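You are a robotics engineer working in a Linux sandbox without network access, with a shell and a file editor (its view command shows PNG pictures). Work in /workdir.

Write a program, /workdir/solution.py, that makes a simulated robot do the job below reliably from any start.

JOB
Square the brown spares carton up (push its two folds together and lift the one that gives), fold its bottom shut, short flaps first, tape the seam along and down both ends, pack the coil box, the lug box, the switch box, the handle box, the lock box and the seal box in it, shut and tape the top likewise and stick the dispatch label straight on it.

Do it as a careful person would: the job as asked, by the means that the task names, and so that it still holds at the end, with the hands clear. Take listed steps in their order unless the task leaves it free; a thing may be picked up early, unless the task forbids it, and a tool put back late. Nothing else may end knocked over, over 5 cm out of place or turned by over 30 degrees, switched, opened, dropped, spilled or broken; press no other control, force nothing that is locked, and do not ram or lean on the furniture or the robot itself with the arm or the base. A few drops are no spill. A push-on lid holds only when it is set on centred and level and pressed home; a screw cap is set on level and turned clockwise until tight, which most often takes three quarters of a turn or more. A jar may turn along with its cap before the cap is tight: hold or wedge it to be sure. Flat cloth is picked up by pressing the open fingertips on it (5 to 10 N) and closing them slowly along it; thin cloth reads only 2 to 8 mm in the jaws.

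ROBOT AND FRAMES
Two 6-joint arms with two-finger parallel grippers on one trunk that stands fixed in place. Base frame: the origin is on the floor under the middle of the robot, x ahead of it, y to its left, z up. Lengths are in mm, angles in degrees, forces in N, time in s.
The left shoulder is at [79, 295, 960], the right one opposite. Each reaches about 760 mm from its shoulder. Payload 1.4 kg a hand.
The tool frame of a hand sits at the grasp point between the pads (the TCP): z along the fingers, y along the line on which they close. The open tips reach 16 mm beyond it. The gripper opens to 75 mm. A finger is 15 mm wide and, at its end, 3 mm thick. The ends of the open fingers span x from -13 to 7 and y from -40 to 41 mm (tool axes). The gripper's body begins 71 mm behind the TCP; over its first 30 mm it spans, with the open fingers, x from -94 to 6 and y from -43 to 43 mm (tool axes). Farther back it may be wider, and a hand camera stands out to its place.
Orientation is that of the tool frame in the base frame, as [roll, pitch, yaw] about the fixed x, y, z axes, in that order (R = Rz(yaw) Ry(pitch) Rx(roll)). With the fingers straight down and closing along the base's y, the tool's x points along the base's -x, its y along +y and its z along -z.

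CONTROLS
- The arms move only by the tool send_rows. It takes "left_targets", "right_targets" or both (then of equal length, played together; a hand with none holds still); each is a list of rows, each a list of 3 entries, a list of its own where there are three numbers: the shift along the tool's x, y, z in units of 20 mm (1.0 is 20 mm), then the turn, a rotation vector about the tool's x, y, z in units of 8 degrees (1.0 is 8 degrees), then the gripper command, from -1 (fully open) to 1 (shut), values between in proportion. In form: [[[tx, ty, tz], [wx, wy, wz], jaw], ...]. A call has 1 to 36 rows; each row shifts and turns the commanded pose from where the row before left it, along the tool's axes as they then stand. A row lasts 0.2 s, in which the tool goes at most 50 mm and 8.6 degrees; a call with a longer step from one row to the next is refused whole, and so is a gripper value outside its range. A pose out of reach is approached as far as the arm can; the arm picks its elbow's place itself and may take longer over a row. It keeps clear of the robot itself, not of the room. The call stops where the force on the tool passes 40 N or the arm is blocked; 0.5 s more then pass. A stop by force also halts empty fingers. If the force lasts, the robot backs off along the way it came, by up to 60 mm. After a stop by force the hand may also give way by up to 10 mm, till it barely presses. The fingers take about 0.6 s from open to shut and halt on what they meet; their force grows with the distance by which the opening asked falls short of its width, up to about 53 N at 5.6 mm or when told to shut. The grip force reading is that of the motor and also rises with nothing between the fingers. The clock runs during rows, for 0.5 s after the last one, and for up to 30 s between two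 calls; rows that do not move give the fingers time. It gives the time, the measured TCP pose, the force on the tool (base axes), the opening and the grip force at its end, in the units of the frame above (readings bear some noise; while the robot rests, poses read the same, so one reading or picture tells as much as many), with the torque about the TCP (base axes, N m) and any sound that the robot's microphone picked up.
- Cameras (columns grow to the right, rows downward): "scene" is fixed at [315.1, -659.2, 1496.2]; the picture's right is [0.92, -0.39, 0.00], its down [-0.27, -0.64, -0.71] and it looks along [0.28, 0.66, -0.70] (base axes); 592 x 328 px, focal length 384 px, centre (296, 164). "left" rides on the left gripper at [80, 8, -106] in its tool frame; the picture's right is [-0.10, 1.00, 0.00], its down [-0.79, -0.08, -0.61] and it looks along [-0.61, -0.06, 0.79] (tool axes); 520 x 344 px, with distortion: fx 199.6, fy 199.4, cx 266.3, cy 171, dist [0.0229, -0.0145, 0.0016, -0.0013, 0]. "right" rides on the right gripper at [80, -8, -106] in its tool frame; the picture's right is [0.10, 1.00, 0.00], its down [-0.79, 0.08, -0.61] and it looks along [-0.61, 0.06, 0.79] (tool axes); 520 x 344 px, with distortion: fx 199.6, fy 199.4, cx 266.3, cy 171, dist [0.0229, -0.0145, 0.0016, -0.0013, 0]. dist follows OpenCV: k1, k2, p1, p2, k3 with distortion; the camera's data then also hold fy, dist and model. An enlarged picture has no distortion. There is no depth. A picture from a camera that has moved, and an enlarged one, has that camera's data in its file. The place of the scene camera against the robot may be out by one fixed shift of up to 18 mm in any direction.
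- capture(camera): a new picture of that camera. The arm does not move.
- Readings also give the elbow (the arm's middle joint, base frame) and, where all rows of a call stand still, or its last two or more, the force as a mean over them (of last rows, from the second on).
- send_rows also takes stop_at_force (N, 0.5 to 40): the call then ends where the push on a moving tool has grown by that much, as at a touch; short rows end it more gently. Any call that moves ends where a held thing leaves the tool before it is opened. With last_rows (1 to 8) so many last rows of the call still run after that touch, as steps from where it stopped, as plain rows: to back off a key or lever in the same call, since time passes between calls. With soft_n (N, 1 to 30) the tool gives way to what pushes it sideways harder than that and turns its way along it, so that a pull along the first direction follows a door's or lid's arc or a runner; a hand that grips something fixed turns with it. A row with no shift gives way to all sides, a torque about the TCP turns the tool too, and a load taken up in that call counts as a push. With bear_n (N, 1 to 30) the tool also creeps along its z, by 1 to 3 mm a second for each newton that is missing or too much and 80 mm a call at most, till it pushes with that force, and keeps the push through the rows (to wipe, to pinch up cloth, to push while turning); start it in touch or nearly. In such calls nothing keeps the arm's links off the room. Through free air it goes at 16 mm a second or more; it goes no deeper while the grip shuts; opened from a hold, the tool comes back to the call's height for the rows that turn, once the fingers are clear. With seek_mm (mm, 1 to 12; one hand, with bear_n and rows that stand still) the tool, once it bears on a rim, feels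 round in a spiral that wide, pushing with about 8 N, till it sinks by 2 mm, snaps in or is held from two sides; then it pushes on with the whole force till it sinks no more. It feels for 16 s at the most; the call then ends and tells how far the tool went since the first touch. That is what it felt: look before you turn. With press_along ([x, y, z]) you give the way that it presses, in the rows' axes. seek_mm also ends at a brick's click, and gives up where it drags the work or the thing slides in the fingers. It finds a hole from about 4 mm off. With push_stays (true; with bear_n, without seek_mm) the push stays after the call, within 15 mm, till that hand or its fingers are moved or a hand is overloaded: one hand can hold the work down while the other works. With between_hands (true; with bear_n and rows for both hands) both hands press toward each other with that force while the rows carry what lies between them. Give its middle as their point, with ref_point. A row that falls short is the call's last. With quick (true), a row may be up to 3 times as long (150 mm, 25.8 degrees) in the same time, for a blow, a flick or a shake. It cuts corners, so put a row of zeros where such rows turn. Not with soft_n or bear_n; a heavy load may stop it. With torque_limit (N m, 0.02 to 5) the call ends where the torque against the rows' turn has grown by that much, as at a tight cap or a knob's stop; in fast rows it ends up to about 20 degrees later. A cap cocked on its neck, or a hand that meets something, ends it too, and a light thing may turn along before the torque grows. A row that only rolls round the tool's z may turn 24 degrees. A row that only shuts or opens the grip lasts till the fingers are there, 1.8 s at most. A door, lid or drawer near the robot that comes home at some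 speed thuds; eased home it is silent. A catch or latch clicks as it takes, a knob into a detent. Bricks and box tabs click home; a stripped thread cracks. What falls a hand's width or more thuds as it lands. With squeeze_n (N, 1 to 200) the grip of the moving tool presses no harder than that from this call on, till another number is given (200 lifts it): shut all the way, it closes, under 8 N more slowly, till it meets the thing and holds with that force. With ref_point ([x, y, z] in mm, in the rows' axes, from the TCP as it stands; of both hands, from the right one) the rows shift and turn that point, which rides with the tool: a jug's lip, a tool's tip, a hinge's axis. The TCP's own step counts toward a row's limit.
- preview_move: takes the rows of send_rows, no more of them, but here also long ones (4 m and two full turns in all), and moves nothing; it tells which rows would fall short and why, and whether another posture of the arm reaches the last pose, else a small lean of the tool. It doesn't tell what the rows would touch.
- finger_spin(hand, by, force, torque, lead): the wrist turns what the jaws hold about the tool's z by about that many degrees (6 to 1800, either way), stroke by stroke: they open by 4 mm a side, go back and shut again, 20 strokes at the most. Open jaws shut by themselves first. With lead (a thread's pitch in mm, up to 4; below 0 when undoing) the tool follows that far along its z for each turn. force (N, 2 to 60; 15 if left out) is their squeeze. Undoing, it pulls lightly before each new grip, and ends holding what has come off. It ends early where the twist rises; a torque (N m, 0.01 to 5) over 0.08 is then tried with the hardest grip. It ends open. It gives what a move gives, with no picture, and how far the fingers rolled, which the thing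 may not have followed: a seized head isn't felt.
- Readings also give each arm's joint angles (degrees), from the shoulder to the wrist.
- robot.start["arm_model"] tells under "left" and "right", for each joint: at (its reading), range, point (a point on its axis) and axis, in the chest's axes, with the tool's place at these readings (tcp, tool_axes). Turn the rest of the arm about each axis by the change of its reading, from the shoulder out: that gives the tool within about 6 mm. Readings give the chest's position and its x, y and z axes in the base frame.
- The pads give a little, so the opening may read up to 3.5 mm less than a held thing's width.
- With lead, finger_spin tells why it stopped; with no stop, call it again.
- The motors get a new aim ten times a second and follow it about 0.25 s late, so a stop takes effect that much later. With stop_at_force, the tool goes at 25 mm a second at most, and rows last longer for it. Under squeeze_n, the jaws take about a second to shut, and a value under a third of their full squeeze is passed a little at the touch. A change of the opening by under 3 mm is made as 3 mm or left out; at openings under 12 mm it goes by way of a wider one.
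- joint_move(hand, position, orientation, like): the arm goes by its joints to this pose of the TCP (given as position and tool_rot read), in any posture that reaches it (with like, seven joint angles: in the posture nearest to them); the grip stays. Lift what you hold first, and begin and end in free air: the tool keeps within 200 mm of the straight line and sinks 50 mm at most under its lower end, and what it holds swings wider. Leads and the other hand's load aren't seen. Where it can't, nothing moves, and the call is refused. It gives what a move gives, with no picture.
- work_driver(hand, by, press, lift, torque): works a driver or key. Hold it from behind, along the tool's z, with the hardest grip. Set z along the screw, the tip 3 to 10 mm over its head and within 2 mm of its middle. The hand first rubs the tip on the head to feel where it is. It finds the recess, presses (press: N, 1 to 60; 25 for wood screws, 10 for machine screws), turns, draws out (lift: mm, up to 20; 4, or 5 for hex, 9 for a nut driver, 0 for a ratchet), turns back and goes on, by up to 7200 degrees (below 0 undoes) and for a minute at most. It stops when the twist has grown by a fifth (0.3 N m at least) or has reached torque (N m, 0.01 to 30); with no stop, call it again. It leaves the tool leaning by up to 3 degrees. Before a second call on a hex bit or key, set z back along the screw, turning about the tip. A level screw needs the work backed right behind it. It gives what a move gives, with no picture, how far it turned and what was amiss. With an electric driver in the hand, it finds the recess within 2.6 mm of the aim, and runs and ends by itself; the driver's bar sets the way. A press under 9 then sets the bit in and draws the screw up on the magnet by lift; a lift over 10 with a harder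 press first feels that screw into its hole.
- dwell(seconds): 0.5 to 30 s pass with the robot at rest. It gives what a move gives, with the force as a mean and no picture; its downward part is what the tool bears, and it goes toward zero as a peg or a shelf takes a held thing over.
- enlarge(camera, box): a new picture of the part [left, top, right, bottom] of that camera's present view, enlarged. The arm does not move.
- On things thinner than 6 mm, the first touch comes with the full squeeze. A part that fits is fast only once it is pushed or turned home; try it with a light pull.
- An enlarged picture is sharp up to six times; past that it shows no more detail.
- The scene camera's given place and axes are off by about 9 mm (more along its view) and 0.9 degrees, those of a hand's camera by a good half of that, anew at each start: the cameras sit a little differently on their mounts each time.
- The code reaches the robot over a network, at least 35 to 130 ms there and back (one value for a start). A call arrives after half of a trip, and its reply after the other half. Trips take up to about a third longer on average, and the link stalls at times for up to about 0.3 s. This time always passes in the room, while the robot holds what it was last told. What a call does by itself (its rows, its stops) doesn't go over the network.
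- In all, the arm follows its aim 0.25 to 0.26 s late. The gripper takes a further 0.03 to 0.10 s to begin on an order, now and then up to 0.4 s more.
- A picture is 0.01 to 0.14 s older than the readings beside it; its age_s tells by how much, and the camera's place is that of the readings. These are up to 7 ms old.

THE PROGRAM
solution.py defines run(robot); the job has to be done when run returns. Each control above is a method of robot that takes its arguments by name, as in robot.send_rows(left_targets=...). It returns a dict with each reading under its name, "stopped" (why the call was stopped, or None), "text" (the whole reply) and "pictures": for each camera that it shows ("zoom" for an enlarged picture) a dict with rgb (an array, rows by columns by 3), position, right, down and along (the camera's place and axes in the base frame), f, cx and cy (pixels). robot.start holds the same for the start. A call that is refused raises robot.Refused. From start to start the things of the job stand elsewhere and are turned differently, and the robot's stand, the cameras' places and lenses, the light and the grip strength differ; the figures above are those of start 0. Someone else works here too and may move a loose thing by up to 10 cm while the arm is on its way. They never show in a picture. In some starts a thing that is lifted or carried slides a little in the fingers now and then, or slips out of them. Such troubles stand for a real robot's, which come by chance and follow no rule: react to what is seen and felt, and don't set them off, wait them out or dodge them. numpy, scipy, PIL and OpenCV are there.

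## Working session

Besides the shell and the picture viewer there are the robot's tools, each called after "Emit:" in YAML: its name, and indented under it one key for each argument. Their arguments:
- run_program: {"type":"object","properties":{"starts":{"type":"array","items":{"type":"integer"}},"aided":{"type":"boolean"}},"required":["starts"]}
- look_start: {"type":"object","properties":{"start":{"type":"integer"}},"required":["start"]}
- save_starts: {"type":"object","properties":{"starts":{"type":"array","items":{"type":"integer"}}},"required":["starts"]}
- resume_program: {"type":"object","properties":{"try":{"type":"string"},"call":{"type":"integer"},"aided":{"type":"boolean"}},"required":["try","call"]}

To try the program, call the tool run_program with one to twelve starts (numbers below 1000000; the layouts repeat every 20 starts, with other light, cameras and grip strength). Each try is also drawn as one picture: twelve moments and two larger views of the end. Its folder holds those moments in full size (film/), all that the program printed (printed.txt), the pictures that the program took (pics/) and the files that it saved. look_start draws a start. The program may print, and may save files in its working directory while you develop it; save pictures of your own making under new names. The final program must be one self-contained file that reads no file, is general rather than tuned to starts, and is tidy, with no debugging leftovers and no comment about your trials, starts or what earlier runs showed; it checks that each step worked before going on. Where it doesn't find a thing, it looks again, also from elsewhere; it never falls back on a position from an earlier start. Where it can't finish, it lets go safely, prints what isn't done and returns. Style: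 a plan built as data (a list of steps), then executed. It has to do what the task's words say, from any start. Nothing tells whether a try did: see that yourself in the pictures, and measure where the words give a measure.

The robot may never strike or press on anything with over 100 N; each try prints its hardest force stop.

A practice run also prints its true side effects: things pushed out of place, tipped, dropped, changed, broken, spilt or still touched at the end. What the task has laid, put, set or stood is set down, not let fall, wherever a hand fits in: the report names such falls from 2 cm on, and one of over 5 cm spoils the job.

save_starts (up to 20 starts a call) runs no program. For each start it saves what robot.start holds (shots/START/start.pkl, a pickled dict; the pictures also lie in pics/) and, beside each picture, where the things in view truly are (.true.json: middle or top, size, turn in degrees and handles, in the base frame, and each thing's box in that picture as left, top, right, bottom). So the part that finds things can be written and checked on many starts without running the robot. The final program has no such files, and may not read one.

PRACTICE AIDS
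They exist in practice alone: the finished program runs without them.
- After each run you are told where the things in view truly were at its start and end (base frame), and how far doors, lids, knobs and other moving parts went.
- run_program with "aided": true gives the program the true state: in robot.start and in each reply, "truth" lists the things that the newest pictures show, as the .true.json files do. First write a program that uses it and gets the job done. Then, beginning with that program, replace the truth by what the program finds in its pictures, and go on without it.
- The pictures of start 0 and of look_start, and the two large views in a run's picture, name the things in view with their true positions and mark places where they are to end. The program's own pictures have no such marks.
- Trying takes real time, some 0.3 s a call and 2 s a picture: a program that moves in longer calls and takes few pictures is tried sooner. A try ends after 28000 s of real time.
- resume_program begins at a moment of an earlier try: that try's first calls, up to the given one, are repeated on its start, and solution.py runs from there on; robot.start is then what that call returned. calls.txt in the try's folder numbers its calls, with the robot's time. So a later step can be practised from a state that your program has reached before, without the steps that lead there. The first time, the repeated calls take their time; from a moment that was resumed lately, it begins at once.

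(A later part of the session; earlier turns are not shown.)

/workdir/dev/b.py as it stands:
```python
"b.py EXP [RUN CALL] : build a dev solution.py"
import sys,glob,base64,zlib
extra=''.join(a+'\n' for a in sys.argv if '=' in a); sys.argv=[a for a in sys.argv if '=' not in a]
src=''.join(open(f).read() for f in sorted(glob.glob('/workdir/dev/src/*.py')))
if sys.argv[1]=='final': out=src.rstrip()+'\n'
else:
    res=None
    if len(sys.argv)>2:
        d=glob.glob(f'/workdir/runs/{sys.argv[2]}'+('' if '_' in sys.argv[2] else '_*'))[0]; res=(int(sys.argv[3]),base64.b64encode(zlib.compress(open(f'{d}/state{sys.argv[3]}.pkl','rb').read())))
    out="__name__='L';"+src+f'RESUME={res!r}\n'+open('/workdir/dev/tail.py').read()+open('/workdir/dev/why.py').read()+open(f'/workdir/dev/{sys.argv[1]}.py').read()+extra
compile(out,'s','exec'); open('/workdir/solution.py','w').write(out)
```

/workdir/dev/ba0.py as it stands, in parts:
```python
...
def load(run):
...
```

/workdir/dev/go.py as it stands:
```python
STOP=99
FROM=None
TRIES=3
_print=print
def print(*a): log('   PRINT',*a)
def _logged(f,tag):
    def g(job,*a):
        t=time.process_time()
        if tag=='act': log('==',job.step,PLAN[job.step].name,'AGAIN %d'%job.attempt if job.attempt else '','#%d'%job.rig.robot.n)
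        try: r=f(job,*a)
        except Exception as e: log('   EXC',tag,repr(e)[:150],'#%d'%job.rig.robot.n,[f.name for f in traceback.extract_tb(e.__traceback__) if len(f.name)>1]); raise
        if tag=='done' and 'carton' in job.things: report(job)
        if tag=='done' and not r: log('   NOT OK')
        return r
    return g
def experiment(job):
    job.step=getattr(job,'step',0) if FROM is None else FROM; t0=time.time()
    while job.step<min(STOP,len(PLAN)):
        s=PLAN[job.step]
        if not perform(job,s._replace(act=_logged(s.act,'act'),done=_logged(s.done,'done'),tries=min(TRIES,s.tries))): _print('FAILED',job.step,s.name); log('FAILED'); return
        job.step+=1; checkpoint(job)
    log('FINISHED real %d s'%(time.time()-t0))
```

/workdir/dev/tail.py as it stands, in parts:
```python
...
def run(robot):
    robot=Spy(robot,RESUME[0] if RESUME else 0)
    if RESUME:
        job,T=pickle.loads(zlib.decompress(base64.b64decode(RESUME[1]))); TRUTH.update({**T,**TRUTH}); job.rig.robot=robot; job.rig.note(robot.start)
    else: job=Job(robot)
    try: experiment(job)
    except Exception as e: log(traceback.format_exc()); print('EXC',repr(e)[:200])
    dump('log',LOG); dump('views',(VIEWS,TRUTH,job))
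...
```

Emit:
run_program:
  starts: [1,2,3,9]
  aided: true

```text
start 1: the program crashed; ended at 0 s after 0 calls; force stops 0; side effects: none; picture: runs/064_start1/film.png
truly, at the start (base frame, mm): brown spares carton middle [473.0, -253.0, 742.0], turned -69.0 degrees; coil box middle [376.0, 134.0, 759.0], turned -79.0 degrees; brown spares carton inside top [432.0, -269.0, 818.0], turned -69.0 degrees; lug box middle [480.0, -70.0, 757.0], turned 107.0 degrees; switch box middle [493.0, 8.0, 755.0], turned 84.0 degrees; handle box middle [289.0, 201.0, 754.0], turned 7.0 degrees; lock box middle [527.0, 136.0, 753.0], turned -146.0 degrees; seal box middle [388.0, -55.0, 752.0], turned -110.0 degrees; dispatch label middle [644.0, -12.0, 815.0], turned -64.0 degrees; brown spares carton left bottom flap middle [381.0, -251.0, 748.0], turned to 0.0 degrees (shut 90.0, open 0.0); brown spares carton front bottom flap middle [391.0, -286.0, 742.0], turned to 0.0 degrees (shut 90.0, open 0.0); brown spares carton left wall middle [460.0, -221.0, 748.0], turned to 2.0 degrees (shut 90.0, open 0.0); brown spares carton back bottom flap middle [445.0, -425.0, 751.0], turned to 0.0 degrees (shut 90.0, open 0.0); brown spares carton left top flap middle [540.0, -190.0, 748.0], turned to 0.0 degrees (shut 90.0, open 0.0); brown spares carton front top flap middle [556.0, -221.0, 742.0], turned to 0.0 degrees (shut 90.0, open 0.0); brown spares carton back wall middle [528.0, -393.0, 751.0], turned to 178.0 degrees (shut 90.0, open 0.0)
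truly, at the end (base frame, mm): brown spares carton middle [473.0, -253.0, 742.0], turned -69.0 degrees; coil box middle [376.0, 134.0, 759.0], turned -79.0 degrees; brown spares carton inside top [432.0, -269.0, 818.0], turned -69.0 degrees; lug box middle [480.0, -70.0, 757.0], turned 107.0 degrees; switch box middle [493.0, 8.0, 755.0], turned 84.0 degrees; handle box middle [289.0, 201.0, 754.0], turned 7.0 degrees; lock box middle [527.0, 136.0, 753.0], turned -146.0 degrees; seal box middle [388.0, -55.0, 752.0], turned -110.0 degrees; dispatch label middle [644.0, -12.0, 815.0], turned -64.0 degrees; brown spares carton left bottom flap middle [381.0, -251.0, 748.0], turned to 0.0 degrees (shut 90.0, open 0.0); brown spares carton front bottom flap middle [391.0, -286.0, 742.0], turned to 0.0 degrees (shut 90.0, open 0.0); brown spares carton left wall middle [460.0, -221.0, 748.0], turned to 2.0 degrees (shut 90.0, open 0.0); brown spares carton back bottom flap middle [445.0, -425.0, 751.0], turned to 0.0 degrees (shut 90.0, open 0.0); brown spares carton left top flap middle [540.0, -190.0, 748.0], turned to 0.0 degrees (shut 90.0, open 0.0); brown spares carton front top flap middle [556.0, -221.0, 742.0], turned to 0.0 degrees (shut 90.0, open 0.0); brown spares carton back wall middle [528.0, -393.0, 751.0], turned to 178.0 degrees (shut 90.0, open 0.0)
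truly, parts that move: brown spares carton left bottom flap turns from 90 (shut) to 0 (open) degrees: 0 at the start, 0 to 0 on the way, 0 at the end; brown spares carton front bottom flap turns from 90 (shut) to 0 (open) degrees: 0 at the start, 0 to 0 on the way, 0 at the end; brown spares carton left wall turns from 90 (shut) to 0 (open) degrees: 2 at the start, 2 to 2 on the way, 2 at the end; brown spares carton back bottom flap turns from 90 (shut) to 0 (open) degrees: 0 at the start, 0 to 0 on the way, 0 at the end; brown spares carton left top flap turns from 90 (shut) to 0 (open) degrees: 0 at the start, 0 to 0 on the way, 0 at the end; brown spares carton front top flap turns from 90 (shut) to 0 (open) degrees: 0 at the start, 0 to 0 on the way, 0 at the end; brown spares carton back wall turns from 90 (shut) to 0 (open) degrees: 178 at the start, 178 to 178 on the way, 178 at the end
Traceback (most recent call last):
  File "solution.py", line 2282, in run
    try: experiment(job)
         ~~~~~~~~~~^^^^^
  File "solution.py", line 2352, in experiment
    if not perform(job,s._replace(act=_logged(s.act,'act'),done=_logged(s.done,'done'),tries=min(TRIES,s.tries))): _print('FAILED',job.step,s.name); log('FAILED'); return
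           ~~~~~~~^^^^^^^^^^^^^^^^^^^^^^^^^^^^^^^^^^^^^^^^^^^^^^^^^^^^^^^^^^^^^^^^^^^^^^^^^^^^^^^^^^^^^^^^^^^^^^^
  File "solution.py", line 2229, in perform
    guarded(job, step.act, *step.args)
    ~~~~~~~^^^^^^^^^^^^^^^^^^^^^^^^^^^
  File "solution.py", line 2220, in guarded
    return call()
  File "solution.py", line 2218, in <lambda>
    for call in (lambda: action(job, *args), lambda: back_off(job)):
                         ~~~~~~^^^^^^^^^^^^
  File "solution.py", line 2341, in g
    if tag=='act': log('==',job.step,PLAN[job.step].name,'AGAIN %d'%job.attempt if job.attempt else '','#%d'%job.rig.robot.n)
                   ~~~^^^^^^^^^^^^^^^^^^^^^^^^^^^^^^^^^^^^^^^^^^^^^^^^^^^^^^^^^^^^^^^^^^^^^^^^^^^^^^^^^^^^^^^^^^^^^^^^^^^^^^^
  File "solution.py", line 2251, in log
    def log(*a): print(*a,file=LOGF)
                 ~~~~~^^^^^^^^^^^^^^
TypeError: print() got an unexpected keyword argument 'file'

During handling of the above exception, another exception occurred:

Traceback (most recent call last):
  File "solution.py", line 2283, in run
    except Exception as e: log(traceback.format_exc()); print('EXC',repr(e)[:200])
                           ~~~^^^^^^^^^^^^^^^^^^^^^^^^
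  File "solution.py", line 2251, in log
    def log(*a): print(*a,file=LOGF)
                 ~~~~~^^^^^^^^^^^^^^
TypeError: print() got an unexpected keyword argument 'file'

start 2: the program crashed; ended at 0 s after 0 calls; force stops 0; side effects: none; picture: runs/064_start2/film.png
truly, at the start (base frame, mm): brown spares carton middle [533.0, -142.0, 742.0], turned -89.0 degrees; coil box middle [425.0, 47.0, 759.0], turned -75.0 degrees; brown spares carton inside top [488.0, -142.0, 818.0], turned -89.0 degrees; lug box middle [541.0, 16.0, 757.0], turned 76.0 degrees; switch box middle [563.0, 116.0, 755.0], turned -78.0 degrees; handle box middle [483.0, 281.0, 754.0], turned -143.0 degrees; lock box middle [474.0, 166.0, 753.0], turned 32.0 degrees; seal box middle [580.0, 278.0, 752.0], turned -9.0 degrees; dispatch label middle [691.0, 117.0, 815.0], turned -68.0 degrees; brown spares carton left bottom flap middle [447.0, -108.0, 748.0], turned to 0.0 degrees (shut 90.0, open 0.0); brown spares carton front bottom flap middle [444.0, -143.0, 742.0], turned to 0.0 degrees (shut 90.0, open 0.0); brown spares carton back bottom flap middle [446.0, -293.0, 751.0], turned to 0.0 degrees (shut 90.0, open 0.0); brown spares carton left wall middle [532.0, -107.0, 748.0], turned to 2.0 degrees (shut 90.0, open 0.0); brown spares carton right bottom flap middle [450.0, -328.0, 744.0], turned to -0.0 degrees (shut 90.0, open 0.0); brown spares carton back wall middle [535.0, -292.0, 751.0], turned to 178.0 degrees (shut 90.0, open 0.0); brown spares carton right wall middle [535.0, -327.0, 744.0], turned to 2.0 degrees (shut 90.0, open 0.0)
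truly, at the end (base frame, mm): brown spares carton middle [533.0, -142.0, 742.0], turned -89.0 degrees; coil box middle [425.0, 47.0, 759.0], turned -75.0 degrees; brown spares carton inside top [488.0, -142.0, 818.0], turned -89.0 degrees; lug box middle [541.0, 16.0, 757.0], turned 76.0 degrees; switch box middle [563.0, 116.0, 755.0], turned -78.0 degrees; handle box middle [483.0, 281.0, 754.0], turned -143.0 degrees; lock box middle [474.0, 166.0, 753.0], turned 32.0 degrees; seal box middle [580.0, 278.0, 752.0], turned -9.0 degrees; dispatch label middle [691.0, 117.0, 815.0], turned -68.0 degrees; brown spares carton left bottom flap middle [447.0, -108.0, 748.0], turned to 0.0 degrees (shut 90.0, open 0.0); brown spares carton front bottom flap middle [444.0, -143.0, 742.0], turned to 0.0 degrees (shut 90.0, open 0.0); brown spares carton back bottom flap middle [446.0, -293.0, 751.0], turned to 0.0 degrees (shut 90.0, open 0.0); brown spares carton left wall middle [532.0, -107.0, 748.0], turned to 2.0 degrees (shut 90.0, open 0.0); brown spares carton right bottom flap middle [450.0, -328.0, 744.0], turned to -0.0 degrees (shut 90.0, open 0.0); brown spares carton back wall middle [535.0, -292.0, 751.0], turned to 178.0 degrees (shut 90.0, open 0.0); brown spares carton right wall middle [535.0, -327.0, 744.0], turned to 2.0 degrees (shut 90.0, open 0.0)
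truly, parts that move: brown spares carton left bottom flap turns from 90 (shut) to 0 (open) degrees: 0 at the start, 0 to 0 on the way, 0 at the end; brown spares carton front bottom flap turns from 90 (shut) to 0 (open) degrees: 0 at the start, 0 to 0 on the way, 0 at the end; brown spares carton back bottom flap turns from 90 (shut) to 0 (open) degrees: 0 at the start, 0 to 0 on the way, 0 at the end; brown spares carton left wall turns from 90 (shut) to 0 (open) degrees: 2 at the start, 2 to 2 on the way, 2 at the end; brown spares carton right bottom flap turns from 90 (shut) to 0 (open) degrees: -0 at the start, -0 to -0 on the way, -0 at the end; brown spares carton back wall turns from 90 (shut) to 0 (open) degrees: 178 at the start, 178 to 178 on the way, 178 at the end; brown spares carton right wall turns from 90 (shut) to 0 (open) degrees: 2 at the start, 2 to 2 on the way, 2 at the end
Traceback (most recent call last):
  File "solution.py", line 2282, in run
    try: experiment(job)
         ~~~~~~~~~~^^^^^
  File "solution.py", line 2352, in experiment
    if not perform(job,s._replace(act=_logged(s.act,'act'),done=_logged(s.done,'done'),tries=min(TRIES,s.tries))): _print('FAILED',job.step,s.name); log('FAILED'); return
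           ~~~~~~~^^^^^^^^^^^^^^^^^^^^^^^^^^^^^^^^^^^^^^^^^^^^^^^^^^^^^^^^^^^^^^^^^^^^^^^^^^^^^^^^^^^^^^^^^^^^^^^
  File "solution.py", line 2229, in perform
    guarded(job, step.act, *step.args)
    ~~~~~~~^^^^^^^^^^^^^^^^^^^^^^^^^^^
  File "solution.py", line 2220, in guarded
    return call()
  File "solution.py", line 2218, in <lambda>
    for call in (lambda: action(job, *args), lambda: back_off(job)):
                         ~~~~~~^^^^^^^^^^^^
  File "solution.py", line 2341, in g
    if tag=='act': log('==',job.step,PLAN[job.step].name,'AGAIN %d'%job.attempt if job.attempt else '','#%d'%job.rig.robot.n)
                   ~~~^^^^^^^^^^^^^^^^^^^^^^^^^^^^^^^^^^^^^^^^^^^^^^^^^^^^^^^^^^^^^^^^^^^^^^^^^^^^^^^^^^^^^^^^^^^^^^^^^^^^^^^
  File "solution.py", line 2251, in log
    def log(*a): print(*a,file=LOGF)
                 ~~~~~^^^^^^^^^^^^^^
TypeError: print() got an unexpected keyword argument 'file'

During handling of the above exception, another exception occurred:

Traceback (most recent call last):
  File "solution.py", line 2283, in run
    except Exception as e: log(traceback.format_exc()); print('EXC',repr(e)[:200])
                           ~~~^^^^^^^^^^^^^^^^^^^^^^^^
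  File "solution.py", line 2251, in log
    def log(*a): print(*a,file=LOGF)
                 ~~~~~^^^^^^^^^^^^^^
TypeError: print() got an unexpected keyword argument 'file'

start 3: the program crashed; ended at 0 s after 0 calls; force stops 0; side effects: none; picture: runs/064_start3/film.png
truly, at the start (base frame, mm): coil box middle [543.0, 224.0, 759.0], turned 28.0 degrees; brown spares carton inside top [459.0, -61.0, 818.0], turned -91.0 degrees; lug box middle [555.0, 121.0, 757.0], turned -178.0 degrees; switch box middle [622.0, 124.0, 755.0], turned 11.0 degrees; handle box middle [501.0, 379.0, 754.0], turned 161.0 degrees; lock box middle [386.0, 300.0, 753.0], turned 24.0 degrees; seal box middle [449.0, 172.0, 752.0], turned 78.0 degrees; dispatch label middle [644.0, 253.0, 815.0], turned -85.0 degrees; brown spares carton left bottom flap middle [419.0, -25.0, 748.0], turned to 0.0 degrees (shut 90.0, open 0.0); brown spares carton front bottom flap middle [415.0, -61.0, 742.0], turned to 0.0 degrees (shut 90.0, open 0.0); brown spares carton back bottom flap middle [413.0, -210.0, 751.0], turned to 0.0 degrees (shut 90.0, open 0.0); brown spares carton left wall middle [504.0, -26.0, 748.0], turned to 2.0 degrees (shut 90.0, open 0.0); brown spares carton back wall middle [502.0, -211.0, 751.0], turned to 178.0 degrees (shut 90.0, open 0.0); label feeder middle [670.0, 256.0, 777.0], turned -85.0 degrees; brown spares carton left top flap middle [589.0, -27.0, 748.0], turned to 0.0 degrees (shut 90.0, open 0.0); brown spares carton front top flap middle [593.0, -62.0, 742.0], turned to 0.0 degrees (shut 90.0, open 0.0)
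truly, at the end (base frame, mm): coil box middle [543.0, 224.0, 759.0], turned 28.0 degrees; brown spares carton inside top [459.0, -61.0, 818.0], turned -91.0 degrees; lug box middle [555.0, 121.0, 757.0], turned -178.0 degrees; switch box middle [622.0, 124.0, 755.0], turned 11.0 degrees; handle box middle [501.0, 379.0, 754.0], turned 161.0 degrees; lock box middle [386.0, 300.0, 753.0], turned 24.0 degrees; seal box middle [449.0, 172.0, 752.0], turned 78.0 degrees; dispatch label middle [644.0, 253.0, 815.0], turned -85.0 degrees; brown spares carton left bottom flap middle [419.0, -25.0, 748.0], turned to 0.0 degrees (shut 90.0, open 0.0); brown spares carton front bottom flap middle [415.0, -61.0, 742.0], turned to 0.0 degrees (shut 90.0, open 0.0); brown spares carton back bottom flap middle [413.0, -210.0, 751.0], turned to 0.0 degrees (shut 90.0, open 0.0); brown spares carton left wall middle [504.0, -26.0, 748.0], turned to 2.0 degrees (shut 90.0, open 0.0); brown spares carton back wall middle [502.0, -211.0, 751.0], turned to 178.0 degrees (shut 90.0, open 0.0); label feeder middle [670.0, 256.0, 777.0], turned -85.0 degrees; brown spares carton left top flap middle [589.0, -27.0, 748.0], turned to 0.0 degrees (shut 90.0, open 0.0); brown spares carton front top flap middle [593.0, -62.0, 742.0], turned to 0.0 degrees (shut 90.0, open 0.0)
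truly, parts that move: brown spares carton left bottom flap turns from 90 (shut) to 0 (open) degrees: 0 at the start, 0 to 0 on the way, 0 at the end; brown spares carton front bottom flap turns from 90 (shut) to 0 (open) degrees: 0 at the start, 0 to 0 on the way, 0 at the end; brown spares carton back bottom flap turns from 90 (shut) to 0 (open) degrees: 0 at the start, 0 to 0 on the way, 0 at the end; brown spares carton left wall turns from 90 (shut) to 0 (open) degrees: 2 at the start, 2 to 2 on the way, 2 at the end; brown spares carton back wall turns from 90 (shut) to 0 (open) degrees: 178 at the start, 178 to 178 on the way, 178 at the end; brown spares carton left top flap turns from 90 (shut) to 0 (open) degrees: 0 at the start, 0 to 0 on the way, 0 at the end; brown spares carton front top flap turns from 90 (shut) to 0 (open) degrees: 0 at the start, 0 to 0 on the way, 0 at the end
Traceback (most recent call last):
  File "solution.py", line 2282, in run
    try: experiment(job)
         ~~~~~~~~~~^^^^^
  File "solution.py", line 2352, in experiment
    if not perform(job,s._replace(act=_logged(s.act,'act'),done=_logged(s.done,'done'),tries=min(TRIES,s.tries))): _print('FAILED',job.step,s.name); log('FAILED'); return
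           ~~~~~~~^^^^^^^^^^^^^^^^^^^^^^^^^^^^^^^^^^^^^^^^^^^^^^^^^^^^^^^^^^^^^^^^^^^^^^^^^^^^^^^^^^^^^^^^^^^^^^^
  File "solution.py", line 2229, in perform
    guarded(job, step.act, *step.args)
    ~~~~~~~^^^^^^^^^^^^^^^^^^^^^^^^^^^
  File "solution.py", line 2220, in guarded
    return call()
  File "solution.py", line 2218, in <lambda>
    for call in (lambda: action(job, *args), lambda: back_off(job)):
                         ~~~~~~^^^^^^^^^^^^
  File "solution.py", line 2341, in g
    if tag=='act': log('==',job.step,PLAN[job.step].name,'AGAIN %d'%job.attempt if job.attempt else '','#%d'%job.rig.robot.n)
                   ~~~^^^^^^^^^^^^^^^^^^^^^^^^^^^^^^^^^^^^^^^^^^^^^^^^^^^^^^^^^^^^^^^^^^^^^^^^^^^^^^^^^^^^^^^^^^^^^^^^^^^^^^^
  File "solution.py", line 2251, in log
    def log(*a): print(*a,file=LOGF)
                 ~~~~~^^^^^^^^^^^^^^
TypeError: print() got an unexpected keyword argument 'file'

During handling of the above exception, another exception occurred:

Traceback (most recent call last):
  File "solution.py", line 2283, in run
    except Exception as e: log(traceback.format_exc()); print('EXC',repr(e)[:200])
                           ~~~^^^^^^^^^^^^^^^^^^^^^^^^
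  File "solution.py", line 2251, in log
    def log(*a): print(*a,file=LOGF)
                 ~~~~~^^^^^^^^^^^^^^
TypeError: print() got an unexpected keyword argument 'file'

start 9: the program crashed; ended at 0 s after 0 calls; force stops 0; side effects: none; picture: runs/064_start9/film.png
truly, at the start (base frame, mm): brown spares carton middle [477.0, -241.0, 742.0], turned -77.0 degrees; coil box middle [449.0, 150.0, 759.0], turned 6.0 degrees; brown spares carton inside top [434.0, -250.0, 818.0], turned -77.0 degrees; lug box middle [576.0, 98.0, 757.0], turned 117.0 degrees; switch box middle [470.0, -58.0, 755.0], turned 173.0 degrees; handle box middle [336.0, 131.0, 754.0], turned -73.0 degrees; lock box middle [420.0, 55.0, 753.0], turned -129.0 degrees; seal box middle [327.0, -99.0, 752.0], turned 79.0 degrees; dispatch label middle [563.0, -22.0, 815.0], turned -85.0 degrees; brown spares carton left bottom flap middle [387.0, -225.0, 748.0], turned to 0.0 degrees (shut 90.0, open 0.0); brown spares carton front bottom flap middle [391.0, -260.0, 742.0], turned to 0.0 degrees (shut 90.0, open 0.0); brown spares carton left wall middle [470.0, -206.0, 748.0], turned to 2.0 degrees (shut 90.0, open 0.0); brown spares carton back bottom flap middle [424.0, -406.0, 751.0], turned to 0.0 degrees (shut 90.0, open 0.0); brown spares carton back wall middle [510.0, -387.0, 751.0], turned to 178.0 degrees (shut 90.0, open 0.0); brown spares carton left top flap middle [553.0, -188.0, 748.0], turned to 0.0 degrees (shut 90.0, open 0.0); brown spares carton front top flap middle [564.0, -221.0, 742.0], turned to 0.0 degrees (shut 90.0, open 0.0)
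truly, at the end (base frame, mm): brown spares carton middle [477.0, -241.0, 742.0], turned -77.0 degrees; coil box middle [449.0, 150.0, 759.0], turned 6.0 degrees; brown spares carton inside top [434.0, -250.0, 818.0], turned -77.0 degrees; lug box middle [576.0, 98.0, 757.0], turned 117.0 degrees; switch box middle [470.0, -58.0, 755.0], turned 173.0 degrees; handle box middle [336.0, 131.0, 754.0], turned -73.0 degrees; lock box middle [420.0, 55.0, 753.0], turned -129.0 degrees; seal box middle [327.0, -99.0, 752.0], turned 79.0 degrees; dispatch label middle [563.0, -22.0, 815.0], turned -85.0 degrees; brown spares carton left bottom flap middle [387.0, -225.0, 748.0], turned to 0.0 degrees (shut 90.0, open 0.0); brown spares carton front bottom flap middle [391.0, -260.0, 742.0], turned to 0.0 degrees (shut 90.0, open 0.0); brown spares carton left wall middle [470.0, -206.0, 748.0], turned to 2.0 degrees (shut 90.0, open 0.0); brown spares carton back bottom flap middle [424.0, -406.0, 751.0], turned to 0.0 degrees (shut 90.0, open 0.0); brown spares carton back wall middle [510.0, -387.0, 751.0], turned to 178.0 degrees (shut 90.0, open 0.0); brown spares carton left top flap middle [553.0, -188.0, 748.0], turned to 0.0 degrees (shut 90.0, open 0.0); brown spares carton front top flap middle [564.0, -221.0, 742.0], turned to 0.0 degrees (shut 90.0, open 0.0)
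truly, parts that move: brown spares carton left bottom flap turns from 90 (shut) to 0 (open) degrees: 0 at the start, 0 to 0 on the way, 0 at the end; brown spares carton front bottom flap turns from 90 (shut) to 0 (open) degrees: 0 at the start, 0 to 0 on the way, 0 at the end; brown spares carton left wall turns from 90 (shut) to 0 (open) degrees: 2 at the start, 2 to 2 on the way, 2 at the end; brown spares carton back bottom flap turns from 90 (shut) to 0 (open) degrees: 0 at the start, 0 to 0 on the way, 0 at the end; brown spares carton back wall turns from 90 (shut) to 0 (open) degrees: 178 at the start, 178 to 178 on the way, 178 at the end; brown spares carton left top flap turns from 90 (shut) to 0 (open) degrees: 0 at the start, 0 to 0 on the way, 0 at the end; brown spares carton front top flap turns from 90 (shut) to 0 (open) degrees: 0 at the start, 0 to 0 on the way, 0 at the end
Traceback (most recent call last):
  File "solution.py", line 2282, in run
    try: experiment(job)
         ~~~~~~~~~~^^^^^
  File "solution.py", line 2352, in experiment
    if not perform(job,s._replace(act=_logged(s.act,'act'),done=_logged(s.done,'done'),tries=min(TRIES,s.tries))): _print('FAILED',job.step,s.name); log('FAILED'); return
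           ~~~~~~~^^^^^^^^^^^^^^^^^^^^^^^^^^^^^^^^^^^^^^^^^^^^^^^^^^^^^^^^^^^^^^^^^^^^^^^^^^^^^^^^^^^^^^^^^^^^^^^
  File "solution.py", line 2229, in perform
    guarded(job, step.act, *step.args)
    ~~~~~~~^^^^^^^^^^^^^^^^^^^^^^^^^^^
  File "solution.py", line 2220, in guarded
    return call()
  File "solution.py", line 2218, in <lambda>
    for call in (lambda: action(job, *args), lambda: back_off(job)):
                         ~~~~~~^^^^^^^^^^^^
  File "solution.py", line 2341, in g
    if tag=='act': log('==',job.step,PLAN[job.step].name,'AGAIN %d'%job.attempt if job.attempt else '','#%d'%job.rig.robot.n)
                   ~~~^^^^^^^^^^^^^^^^^^^^^^^^^^^^^^^^^^^^^^^^^^^^^^^^^^^^^^^^^^^^^^^^^^^^^^^^^^^^^^^^^^^^^^^^^^^^^^^^^^^^^^^
  File "solution.py", line 2251, in log
    def log(*a): print(*a,file=LOGF)
                 ~~~~~^^^^^^^^^^^^^^
TypeError: print() got an unexpected keyword argument 'file'

During handling of the above exception, another exception occurred:

Traceback (most recent call last):
  File "solution.py", line 2283, in run
    except Exception as e: log(traceback.format_exc()); print('EXC',repr(e)[:200])
                           ~~~^^^^^^^^^^^^^^^^^^^^^^^^
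  File "solution.py", line 2251, in log
    def log(*a): print(*a,file=LOGF)
                 ~~~~~^^^^^^^^^^^^^^
TypeError: print() got an unexpected keyword argument 'file'
```

```bash
cd /workdir/dev; ls ../runs | tail -4; ./sm $(ls ../runs | tail -4)
```

```text
064_start1
064_start2
064_start3
064_start9
# 064_start1
# 064_start2
# 064_start3
# 064_start9
```

```bash
cd /workdir/dev; sed -i 's/^def log(\*a): print(\*a,file=LOGF)/_print=print\ndef log(*a): _print(*a,file=LOGF)/; s/log(traceback.format_exc()); print(/log(traceback.format_exc()); _print(/' tail.py; sed -i '/^_print=print/d' go.py; cat >> b.py <<'E'
import subprocess
r=subprocess.run([sys.executable,'-c','''
import runpy,pickle,os
os.chdir('/tmp')
class R:
    start=pickle.load(open('/workdir/shots/0/start.pkl','rb')); Refused=KeyError
    def __getattr__(s,k):
        def f(**kw): print('smoke ok',k,flush=True); os._exit(0)
        return f
runpy.run_path('/workdir/solution.py')['run'](R()); print(open('log.txt').read()[-600:])
'''],capture_output=True,text=True); print((r.stdout+r.stderr)[-700:].strip())
E
python3 b.py go
```

```text
smoke ok send_rows
```

Emit:
run_program:
  starts: [1,2,3,9]
  aided: true

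```text
start 1: the program ran to its end; ended at 158 s after 114 calls; force stops 0; side effects: none; picture: runs/065_start1/film.png
truly, at the start (base frame, mm): brown spares carton middle [473.0, -253.0, 742.0], turned -69.0 degrees; coil box middle [376.0, 134.0, 759.0], turned -79.0 degrees; brown spares carton inside top [432.0, -269.0, 818.0], turned -69.0 degrees; lug box middle [480.0, -70.0, 757.0], turned 107.0 degrees; switch box middle [493.0, 8.0, 755.0], turned 84.0 degrees; handle box middle [289.0, 201.0, 754.0], turned 7.0 degrees; lock box middle [527.0, 136.0, 753.0], turned -146.0 degrees; seal box middle [388.0, -55.0, 752.0], turned -110.0 degrees; dispatch label middle [644.0, -12.0, 815.0], turned -64.0 degrees; brown spares carton left bottom flap middle [381.0, -251.0, 748.0], turned to 0.0 degrees (shut 90.0, open 0.0); brown spares carton front bottom flap middle [391.0, -286.0, 742.0], turned to 0.0 degrees (shut 90.0, open 0.0); brown spares carton left wall middle [460.0, -221.0, 748.0], turned to 2.0 degrees (shut 90.0, open 0.0); brown spares carton back bottom flap middle [445.0, -425.0, 751.0], turned to 0.0 degrees (shut 90.0, open 0.0); brown spares carton left top flap middle [540.0, -190.0, 748.0], turned to 0.0 degrees (shut 90.0, open 0.0); brown spares carton front top flap middle [556.0, -221.0, 742.0], turned to 0.0 degrees (shut 90.0, open 0.0); brown spares carton back wall middle [528.0, -393.0, 751.0], turned to 178.0 degrees (shut 90.0, open 0.0)
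truly, at the end (base frame, mm): brown spares carton middle [473.0, -253.0, 742.0], turned -69.0 degrees; coil box middle [383.0, 201.0, 759.0], turned 146.0 degrees; brown spares carton inside top [432.0, -269.0, 818.0], turned -69.0 degrees; lug box middle [480.0, -70.0, 757.0], turned 107.0 degrees; switch box middle [493.0, 8.0, 755.0], turned 84.0 degrees; handle box middle [289.0, 201.0, 754.0], turned 7.0 degrees; lock box middle [527.0, 136.0, 753.0], turned -146.0 degrees; seal box middle [365.0, -111.0, 752.0], turned -116.0 degrees; dispatch label middle [644.0, -12.0, 815.0], turned -64.0 degrees; brown spares carton left bottom flap middle [381.0, -251.0, 748.0], turned to 0.0 degrees (shut 90.0, open 0.0); brown spares carton front bottom flap middle [391.0, -286.0, 742.0], turned to 0.0 degrees (shut 90.0, open 0.0); brown spares carton left wall middle [460.0, -221.0, 748.0], turned to 2.0 degrees (shut 90.0, open 0.0); brown spares carton back bottom flap middle [445.0, -425.0, 751.0], turned to 0.0 degrees (shut 90.0, open 0.0)
truly, parts that move: brown spares carton left bottom flap turns from 90 (shut) to 0 (open) degrees: 0 at the start, 0 to 0 on the way, 0 at the end; brown spares carton front bottom flap turns from 90 (shut) to 0 (open) degrees: 0 at the start, 0 to 0 on the way, 0 at the end; brown spares carton left wall turns from 90 (shut) to 0 (open) degrees: 2 at the start, 2 to 2 on the way, 2 at the end; brown spares carton back bottom flap turns from 90 (shut) to 0 (open) degrees: 0 at the start, 0 to 0 on the way, 0 at the end; brown spares carton left top flap turns from 90 (shut) to 0 (open) degrees: 0 at the start, 0 to 0 on the way, 0 at the end; brown spares carton front top flap turns from 90 (shut) to 0 (open) degrees: 0 at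 the start, 0 to 0 on the way, 0 at the end; brown spares carton back wall turns from 90 (shut) to 0 (open) degrees: 178 at the start, 178 to 178 on the way, 178 at the end; brown spares carton back top flap turns from 90 (shut) to 0 (open) degrees: 0 at the start, 0 to 0 on the way, 0 at the end
FAILED 1 make room

start 2: the program ran to its end; ended at 171 s after 133 calls; force stops 0; side effects: none; picture: runs/065_start2/film.png
truly, at the start (base frame, mm): brown spares carton middle [533.0, -142.0, 742.0], turned -89.0 degrees; coil box middle [425.0, 47.0, 759.0], turned -75.0 degrees; brown spares carton inside top [488.0, -142.0, 818.0], turned -89.0 degrees; lug box middle [541.0, 16.0, 757.0], turned 76.0 degrees; switch box middle [563.0, 116.0, 755.0], turned -78.0 degrees; handle box middle [483.0, 281.0, 754.0], turned -143.0 degrees; lock box middle [474.0, 166.0, 753.0], turned 32.0 degrees; seal box middle [580.0, 278.0, 752.0], turned -9.0 degrees; dispatch label middle [691.0, 117.0, 815.0], turned -68.0 degrees; brown spares carton left bottom flap middle [447.0, -108.0, 748.0], turned to 0.0 degrees (shut 90.0, open 0.0); brown spares carton front bottom flap middle [444.0, -143.0, 742.0], turned to 0.0 degrees (shut 90.0, open 0.0); brown spares carton back bottom flap middle [446.0, -293.0, 751.0], turned to 0.0 degrees (shut 90.0, open 0.0); brown spares carton left wall middle [532.0, -107.0, 748.0], turned to 2.0 degrees (shut 90.0, open 0.0); brown spares carton right bottom flap middle [450.0, -328.0, 744.0], turned to -0.0 degrees (shut 90.0, open 0.0); brown spares carton back wall middle [535.0, -292.0, 751.0], turned to 178.0 degrees (shut 90.0, open 0.0); brown spares carton right wall middle [535.0, -327.0, 744.0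], turned to 2.0 degrees (shut 90.0, open 0.0)
truly, at the end (base frame, mm): brown spares carton middle [533.0, -142.0, 742.0], turned -89.0 degrees; coil box middle [400.0, 242.0, 759.0], turned 150.0 degrees; brown spares carton inside top [488.0, -142.0, 818.0], turned -89.0 degrees; lug box middle [536.0, 15.0, 757.0], turned 75.0 degrees; switch box middle [563.0, 116.0, 755.0], turned -78.0 degrees; handle box middle [483.0, 281.0, 754.0], turned -143.0 degrees; lock box middle [474.0, 166.0, 753.0], turned 32.0 degrees; seal box middle [580.0, 278.0, 752.0], turned -9.0 degrees; dispatch label middle [691.0, 117.0, 815.0], turned -68.0 degrees; brown spares carton back bottom flap middle [446.0, -293.0, 751.0], turned to 0.0 degrees (shut 90.0, open 0.0); brown spares carton right bottom flap middle [450.0, -328.0, 744.0], turned to -0.0 degrees (shut 90.0, open 0.0)
truly, parts that move: brown spares carton left bottom flap turns from 90 (shut) to 0 (open) degrees: 0 at the start, 0 to 0 on the way, 0 at the end; brown spares carton front bottom flap turns from 90 (shut) to 0 (open) degrees: 0 at the start, 0 to 0 on the way, 0 at the end; brown spares carton back bottom flap turns from 90 (shut) to 0 (open) degrees: 0 at the start, 0 to 0 on the way, 0 at the end; brown spares carton left wall turns from 90 (shut) to 0 (open) degrees: 2 at the start, 2 to 2 on the way, 2 at the end; brown spares carton right bottom flap turns from 90 (shut) to 0 (open) degrees: -0 at the start, -0 to -0 on the way, -0 at the end; brown spares carton back wall turns from 90 (shut) to 0 (open) degrees: 178 at the start, 178 to 178 on the way, 178 at the end; brown spares carton right wall turns from 90 (shut) to 0 (open) degrees: 2 at the start, 2 to 2 on the way, 2 at the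 end; brown spares carton left top flap turns from 90 (shut) to 0 (open) degrees: 0 at the start, 0 to 0 on the way, 0 at the end
FAILED 1 make room

start 3: the program ran to its end; ended at 140 s after 82 calls; force stops 0; side effects: none; picture: runs/065_start3/film.png
truly, at the start (base frame, mm): coil box middle [543.0, 224.0, 759.0], turned 28.0 degrees; brown spares carton inside top [459.0, -61.0, 818.0], turned -91.0 degrees; lug box middle [555.0, 121.0, 757.0], turned -178.0 degrees; switch box middle [622.0, 124.0, 755.0], turned 11.0 degrees; handle box middle [501.0, 379.0, 754.0], turned 161.0 degrees; lock box middle [386.0, 300.0, 753.0], turned 24.0 degrees; seal box middle [449.0, 172.0, 752.0], turned 78.0 degrees; dispatch label middle [644.0, 253.0, 815.0], turned -85.0 degrees; brown spares carton left bottom flap middle [419.0, -25.0, 748.0], turned to 0.0 degrees (shut 90.0, open 0.0); brown spares carton front bottom flap middle [415.0, -61.0, 742.0], turned to 0.0 degrees (shut 90.0, open 0.0); brown spares carton back bottom flap middle [413.0, -210.0, 751.0], turned to 0.0 degrees (shut 90.0, open 0.0); brown spares carton left wall middle [504.0, -26.0, 748.0], turned to 2.0 degrees (shut 90.0, open 0.0); brown spares carton back wall middle [502.0, -211.0, 751.0], turned to 178.0 degrees (shut 90.0, open 0.0); label feeder middle [670.0, 256.0, 777.0], turned -85.0 degrees; brown spares carton left top flap middle [589.0, -27.0, 748.0], turned to 0.0 degrees (shut 90.0, open 0.0); brown spares carton front top flap middle [593.0, -62.0, 742.0], turned to 0.0 degrees (shut 90.0, open 0.0)
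truly, at the end (base frame, mm): brown spares carton middle [419.0, -147.0, 742.0], turned -89.0 degrees; coil box middle [543.0, 224.0, 759.0], turned 28.0 degrees; brown spares carton inside top [374.0, -148.0, 818.0], turned -89.0 degrees; lug box middle [555.0, 121.0, 757.0], turned -178.0 degrees; switch box middle [622.0, 124.0, 755.0], turned 11.0 degrees; handle box middle [501.0, 379.0, 754.0], turned 161.0 degrees; lock box middle [386.0, 300.0, 753.0], turned 24.0 degrees; seal box middle [449.0, 172.0, 752.0], turned 78.0 degrees; dispatch label middle [644.0, 253.0, 815.0], turned -85.0 degrees; brown spares carton back bottom flap middle [333.0, -299.0, 751.0], turned to 0.0 degrees (shut 90.0, open 0.0); brown spares carton front bottom flap middle [330.0, -149.0, 742.0], turned to 0.1 degrees (shut 90.0, open 0.0); brown spares carton back wall middle [422.0, -297.0, 751.0], turned to 178.0 degrees (shut 90.0, open 0.0); brown spares carton left bottom flap middle [333.0, -114.0, 748.0], turned to 0.2 degrees (shut 90.0, open 0.0); brown spares carton left wall middle [418.0, -112.0, 748.0], turned to 2.0 degrees (shut 90.0, open 0.0)
truly, parts that move: brown spares carton left bottom flap turns from 90 (shut) to 0 (open) degrees: 0 at the start, 0 to 0.3 on the way, 0.2 at the end; brown spares carton front bottom flap turns from 90 (shut) to 0 (open) degrees: 0 at the start, 0 to 0.1 on the way, 0.1 at the end; brown spares carton back bottom flap turns from 90 (shut) to 0 (open) degrees: 0 at the start, 0 to 0 on the way, 0 at the end; brown spares carton left wall turns from 90 (shut) to 0 (open) degrees: 2 at the start, 2 to 2 on the way, 2 at the end; brown spares carton back wall turns from 90 (shut) to 0 (open) degrees: 178 at the start, 178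 to 178 on the way, 178 at the end; brown spares carton left top flap turns from 90 (shut) to 0 (open) degrees: 0 at the start, 0 to 0 on the way, 0 at the end; brown spares carton front top flap turns from 90 (shut) to 0 (open) degrees: 0 at the start, 0 to 0 on the way, 0 at the end; brown spares carton back top flap turns from 90 (shut) to 0 (open) degrees: 0 at the start, 0 to 0 on the way, 0 at the end
FAILED 2 slide the flat carton into reach

start 9: the program ran to its end; ended at 266 s after 184 calls; force stops 0; side effects: spares switch box is still touched; picture: runs/065_start9/film.png
truly, at the start (base frame, mm): brown spares carton middle [477.0, -241.0, 742.0], turned -77.0 degrees; coil box middle [449.0, 150.0, 759.0], turned 6.0 degrees; brown spares carton inside top [434.0, -250.0, 818.0], turned -77.0 degrees; lug box middle [576.0, 98.0, 757.0], turned 117.0 degrees; switch box middle [470.0, -58.0, 755.0], turned 173.0 degrees; handle box middle [336.0, 131.0, 754.0], turned -73.0 degrees; lock box middle [420.0, 55.0, 753.0], turned -129.0 degrees; seal box middle [327.0, -99.0, 752.0], turned 79.0 degrees; dispatch label middle [563.0, -22.0, 815.0], turned -85.0 degrees; brown spares carton left bottom flap middle [387.0, -225.0, 748.0], turned to 0.0 degrees (shut 90.0, open 0.0); brown spares carton front bottom flap middle [391.0, -260.0, 742.0], turned to 0.0 degrees (shut 90.0, open 0.0); brown spares carton left wall middle [470.0, -206.0, 748.0], turned to 2.0 degrees (shut 90.0, open 0.0); brown spares carton back bottom flap middle [424.0, -406.0, 751.0], turned to 0.0 degrees (shut 90.0, open 0.0); brown spares carton back wall middle [510.0, -387.0, 751.0], turned to 178.0 degrees (shut 90.0, open 0.0); brown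 spares carton left top flap middle [553.0, -188.0, 748.0], turned to 0.0 degrees (shut 90.0, open 0.0); brown spares carton front top flap middle [564.0, -221.0, 742.0], turned to 0.0 degrees (shut 90.0, open 0.0)
truly, at the end (base frame, mm): brown spares carton middle [426.0, -198.0, 742.0], turned -104.0 degrees; coil box middle [449.0, 150.0, 759.0], turned 6.0 degrees; brown spares carton inside top [383.0, -188.0, 818.0], turned -104.0 degrees; lug box middle [576.0, 98.0, 757.0], turned 117.0 degrees; switch box middle [320.0, 187.0, 1092.0], turned -114.0 degrees; handle box middle [519.0, 236.0, 754.0], turned 167.0 degrees; lock box middle [379.0, 237.0, 753.0], turned 155.0 degrees; seal box middle [299.0, 197.0, 752.0], turned -26.0 degrees; dispatch label middle [563.0, -22.0, 815.0], turned -85.0 degrees; brown spares carton back bottom flap middle [305.0, -323.0, 751.0], turned to 0.4 degrees (shut 90.0, open 0.0); brown spares carton back wall middle [391.0, -344.0, 751.0], turned to 178.0 degrees (shut 90.0, open 0.0); brown spares carton right wall middle [383.0, -379.0, 744.0], turned to 2.0 degrees (shut 90.0, open 0.0); brown spares carton front bottom flap middle [340.0, -178.0, 742.0], turned to 0.1 degrees (shut 90.0, open 0.0); brown spares carton left bottom flap middle [352.0, -144.0, 748.0], turned to 0.3 degrees (shut 90.0, open 0.0); brown spares carton left wall middle [435.0, -164.0, 748.0], turned to 2.0 degrees (shut 90.0, open 0.0); brown spares carton back top flap middle [477.0, -365.0, 751.0], turned to 0.0 degrees (shut 90.0, open 0.0)
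truly, parts that move: brown spares carton left bottom flap turns from 90 (shut) to 0 (open) degrees: 0 at the start, 0 to 0.4 on the way, 0.3 at the end; brown spares carton front bottom flap turns from 90 (shut) to 0 (open) degrees: 0 at the start, 0 to 0.1 on the way, 0.1 at the end; brown spares carton left wall turns from 90 (shut) to 0 (open) degrees: 2 at the start, 2 to 2 on the way, 2 at the end; brown spares carton back bottom flap turns from 90 (shut) to 0 (open) degrees: 0 at the start, 0 to 0.4 on the way, 0.4 at the end; brown spares carton back wall turns from 90 (shut) to 0 (open) degrees: 178 at the start, 178 to 178 on the way, 178 at the end; brown spares carton left top flap turns from 90 (shut) to 0 (open) degrees: 0 at the start, 0 to 0 on the way, 0 at the end; brown spares carton front top flap turns from 90 (shut) to 0 (open) degrees: 0 at the start, 0 to 0 on the way, 0 at the end; brown spares carton back top flap turns from 90 (shut) to 0 (open) degrees: 0 at the start, 0 to 0 on the way, 0 at the end
FAILED 2 slide the flat carton into reach
```

```bash
cd /workdir/dev; ./sm
```

```text
# 065_start1
== 1 make room  #38
   EXC act Trouble('there is no free place for the seal box') #75 ['make_room', 'move_box']
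   seen (505,-326,-68) corner 2 lying (0,0,0,0) | true lw=2 c(473,-253,742) -69 0
   NOT OK
== 1 make room AGAIN 1 #78
   EXC act Trouble('the jaws missed the seal box') #89 ['make_room', 'move_box', 'pick_box']
   seen (505,-326,-68) corner 2 lying (0,0,0,0) | true lw=2 c(473,-253,742) -69 0
   NOT OK
== 1 make room AGAIN 2 #94
   EXC act Trouble('there is no free place for the seal box') #111 ['make_room', 'move_box']
   seen (505,-326,-68) corner 2 lying (0,0,0,0) | true lw=2 c(473,-253,742) -69 0
   NOT OK
FAILED
# 065_start2
== 1 make room  #38
   EXC act Trouble('there is no free place for the lug box') #79 ['make_room', 'move_box']
   seen (528,-220,-90) corner 2 lying (0,0,0,0) | true  c(533,-142,742) -89 0
   NOT OK
== 1 make room AGAIN 1 #83
   EXC act Trouble('there is no free place for the lug box') #107 ['make_room', 'move_box']
   seen (528,-220,-90) corner 2 lying (0,0,0,0) | true  c(533,-142,742) -89 0
   NOT OK
== 1 make room AGAIN 2 #110
   EXC act Trouble('there is no free place for the lug box') #130 ['make_room', 'move_box']
   seen (528,-220,-90) corner 2 lying (0,0,0,0) | true  c(533,-142,742) -89 0
   NOT OK
FAILED
# 065_start3
== 2 slide the flat carton into reach  #44
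   seen (439,-196,-88) corner 2 lying (0,0,0,0) | true  c(441,-122,742) -88 0
   NOT OK
== 2 slide the flat carton into reach AGAIN 1 #56
   seen (421,-216,-88) corner 2 lying (0,0,0,0) | true lw=2 c(423,-143,742) -89 0
   NOT OK
== 2 slide the flat carton into reach AGAIN 2 #69
   seen (417,-221,-88) corner 2 lying (0,0,0,0) | true lw=2 c(419,-147,742) -89 0
   NOT OK
FAILED
# 065_start9
== 1 make room  #38
   EXC act Trouble('there is no free place for the switch box') #115 ['make_room', 'move_box']
   seen (488,-314,-77) corner 2 lying (0,0,0,0) | true lw=2 c(477,-241,742) -77 0
   NOT OK
== 1 make room AGAIN 1 #119
   EXC act Trouble('there is no free place for the switch box') #138 ['make_room', 'move_box']
   seen (488,-314,-77) corner 2 lying (0,0,0,0) | true lw=2 c(477,-241,742) -77 0
   NOT OK
== 1 make room AGAIN 2 #141
   EXC act Trouble('a place is out of reach of the left hand') #153 ['make_room', 'move_box', 'put_box', 'begin', 'swing', 'swing']
   boxes off [('switch', '(-295,142,310)')]
== 2 slide the flat carton into reach  #159
   boxes off [('switch', '(-294,142,322)')]
   seen (433,-319,-124) corner 2 lying (0,0,0,0) | true rw=2 c(480,-257,742) -124 0
   NOT OK
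== 2 slide the flat carton into reach AGAIN 1 #174
  !! 181 258.6 {'left hand out of reach, approached as far as the arm can': "row 29 (row 29: the arm would meet the robot's body; short by 10.0 mm and 2.0 degrees)"}
   EXC act Trouble('left hand out of reach, approached as far as the arm can') #181 ['slide_flat', 'follow', 'move', 'send']
  !! 182 259.6 {'left hand out of reach, approached as far as the arm can': "row 2 (row 2: the arm would meet the robot's body; short by 8.0 mm and 0.0 degrees)"}
  !! 184 265.9 {'right hand out of reach, approached as far as the arm can': 'row 12 (row 12: joint 4 at its end (1 is at the shoulder); short by 5.0 mm and 0.0 degrees)'}
   EXC done Trouble('right hand out of reach, approached as far as the arm can') #184 ['flat_in_place', 'see_carton', 'rest', 'swing', 'swing', 'send']
== 2 slide the flat carton into reach AGAIN 2 #184
   EXC act Trouble('a place is out of reach of the right hand') #184 ['slide_flat', 'see_carton', 'rest', 'swing', 'swing', 'command_for']
   EXC done Trouble('a place is out of reach of the right hand') #184 ['flat_in_place', 'see_carton', 'rest', 'swing', 'swing', 'command_for']
FAILED
```

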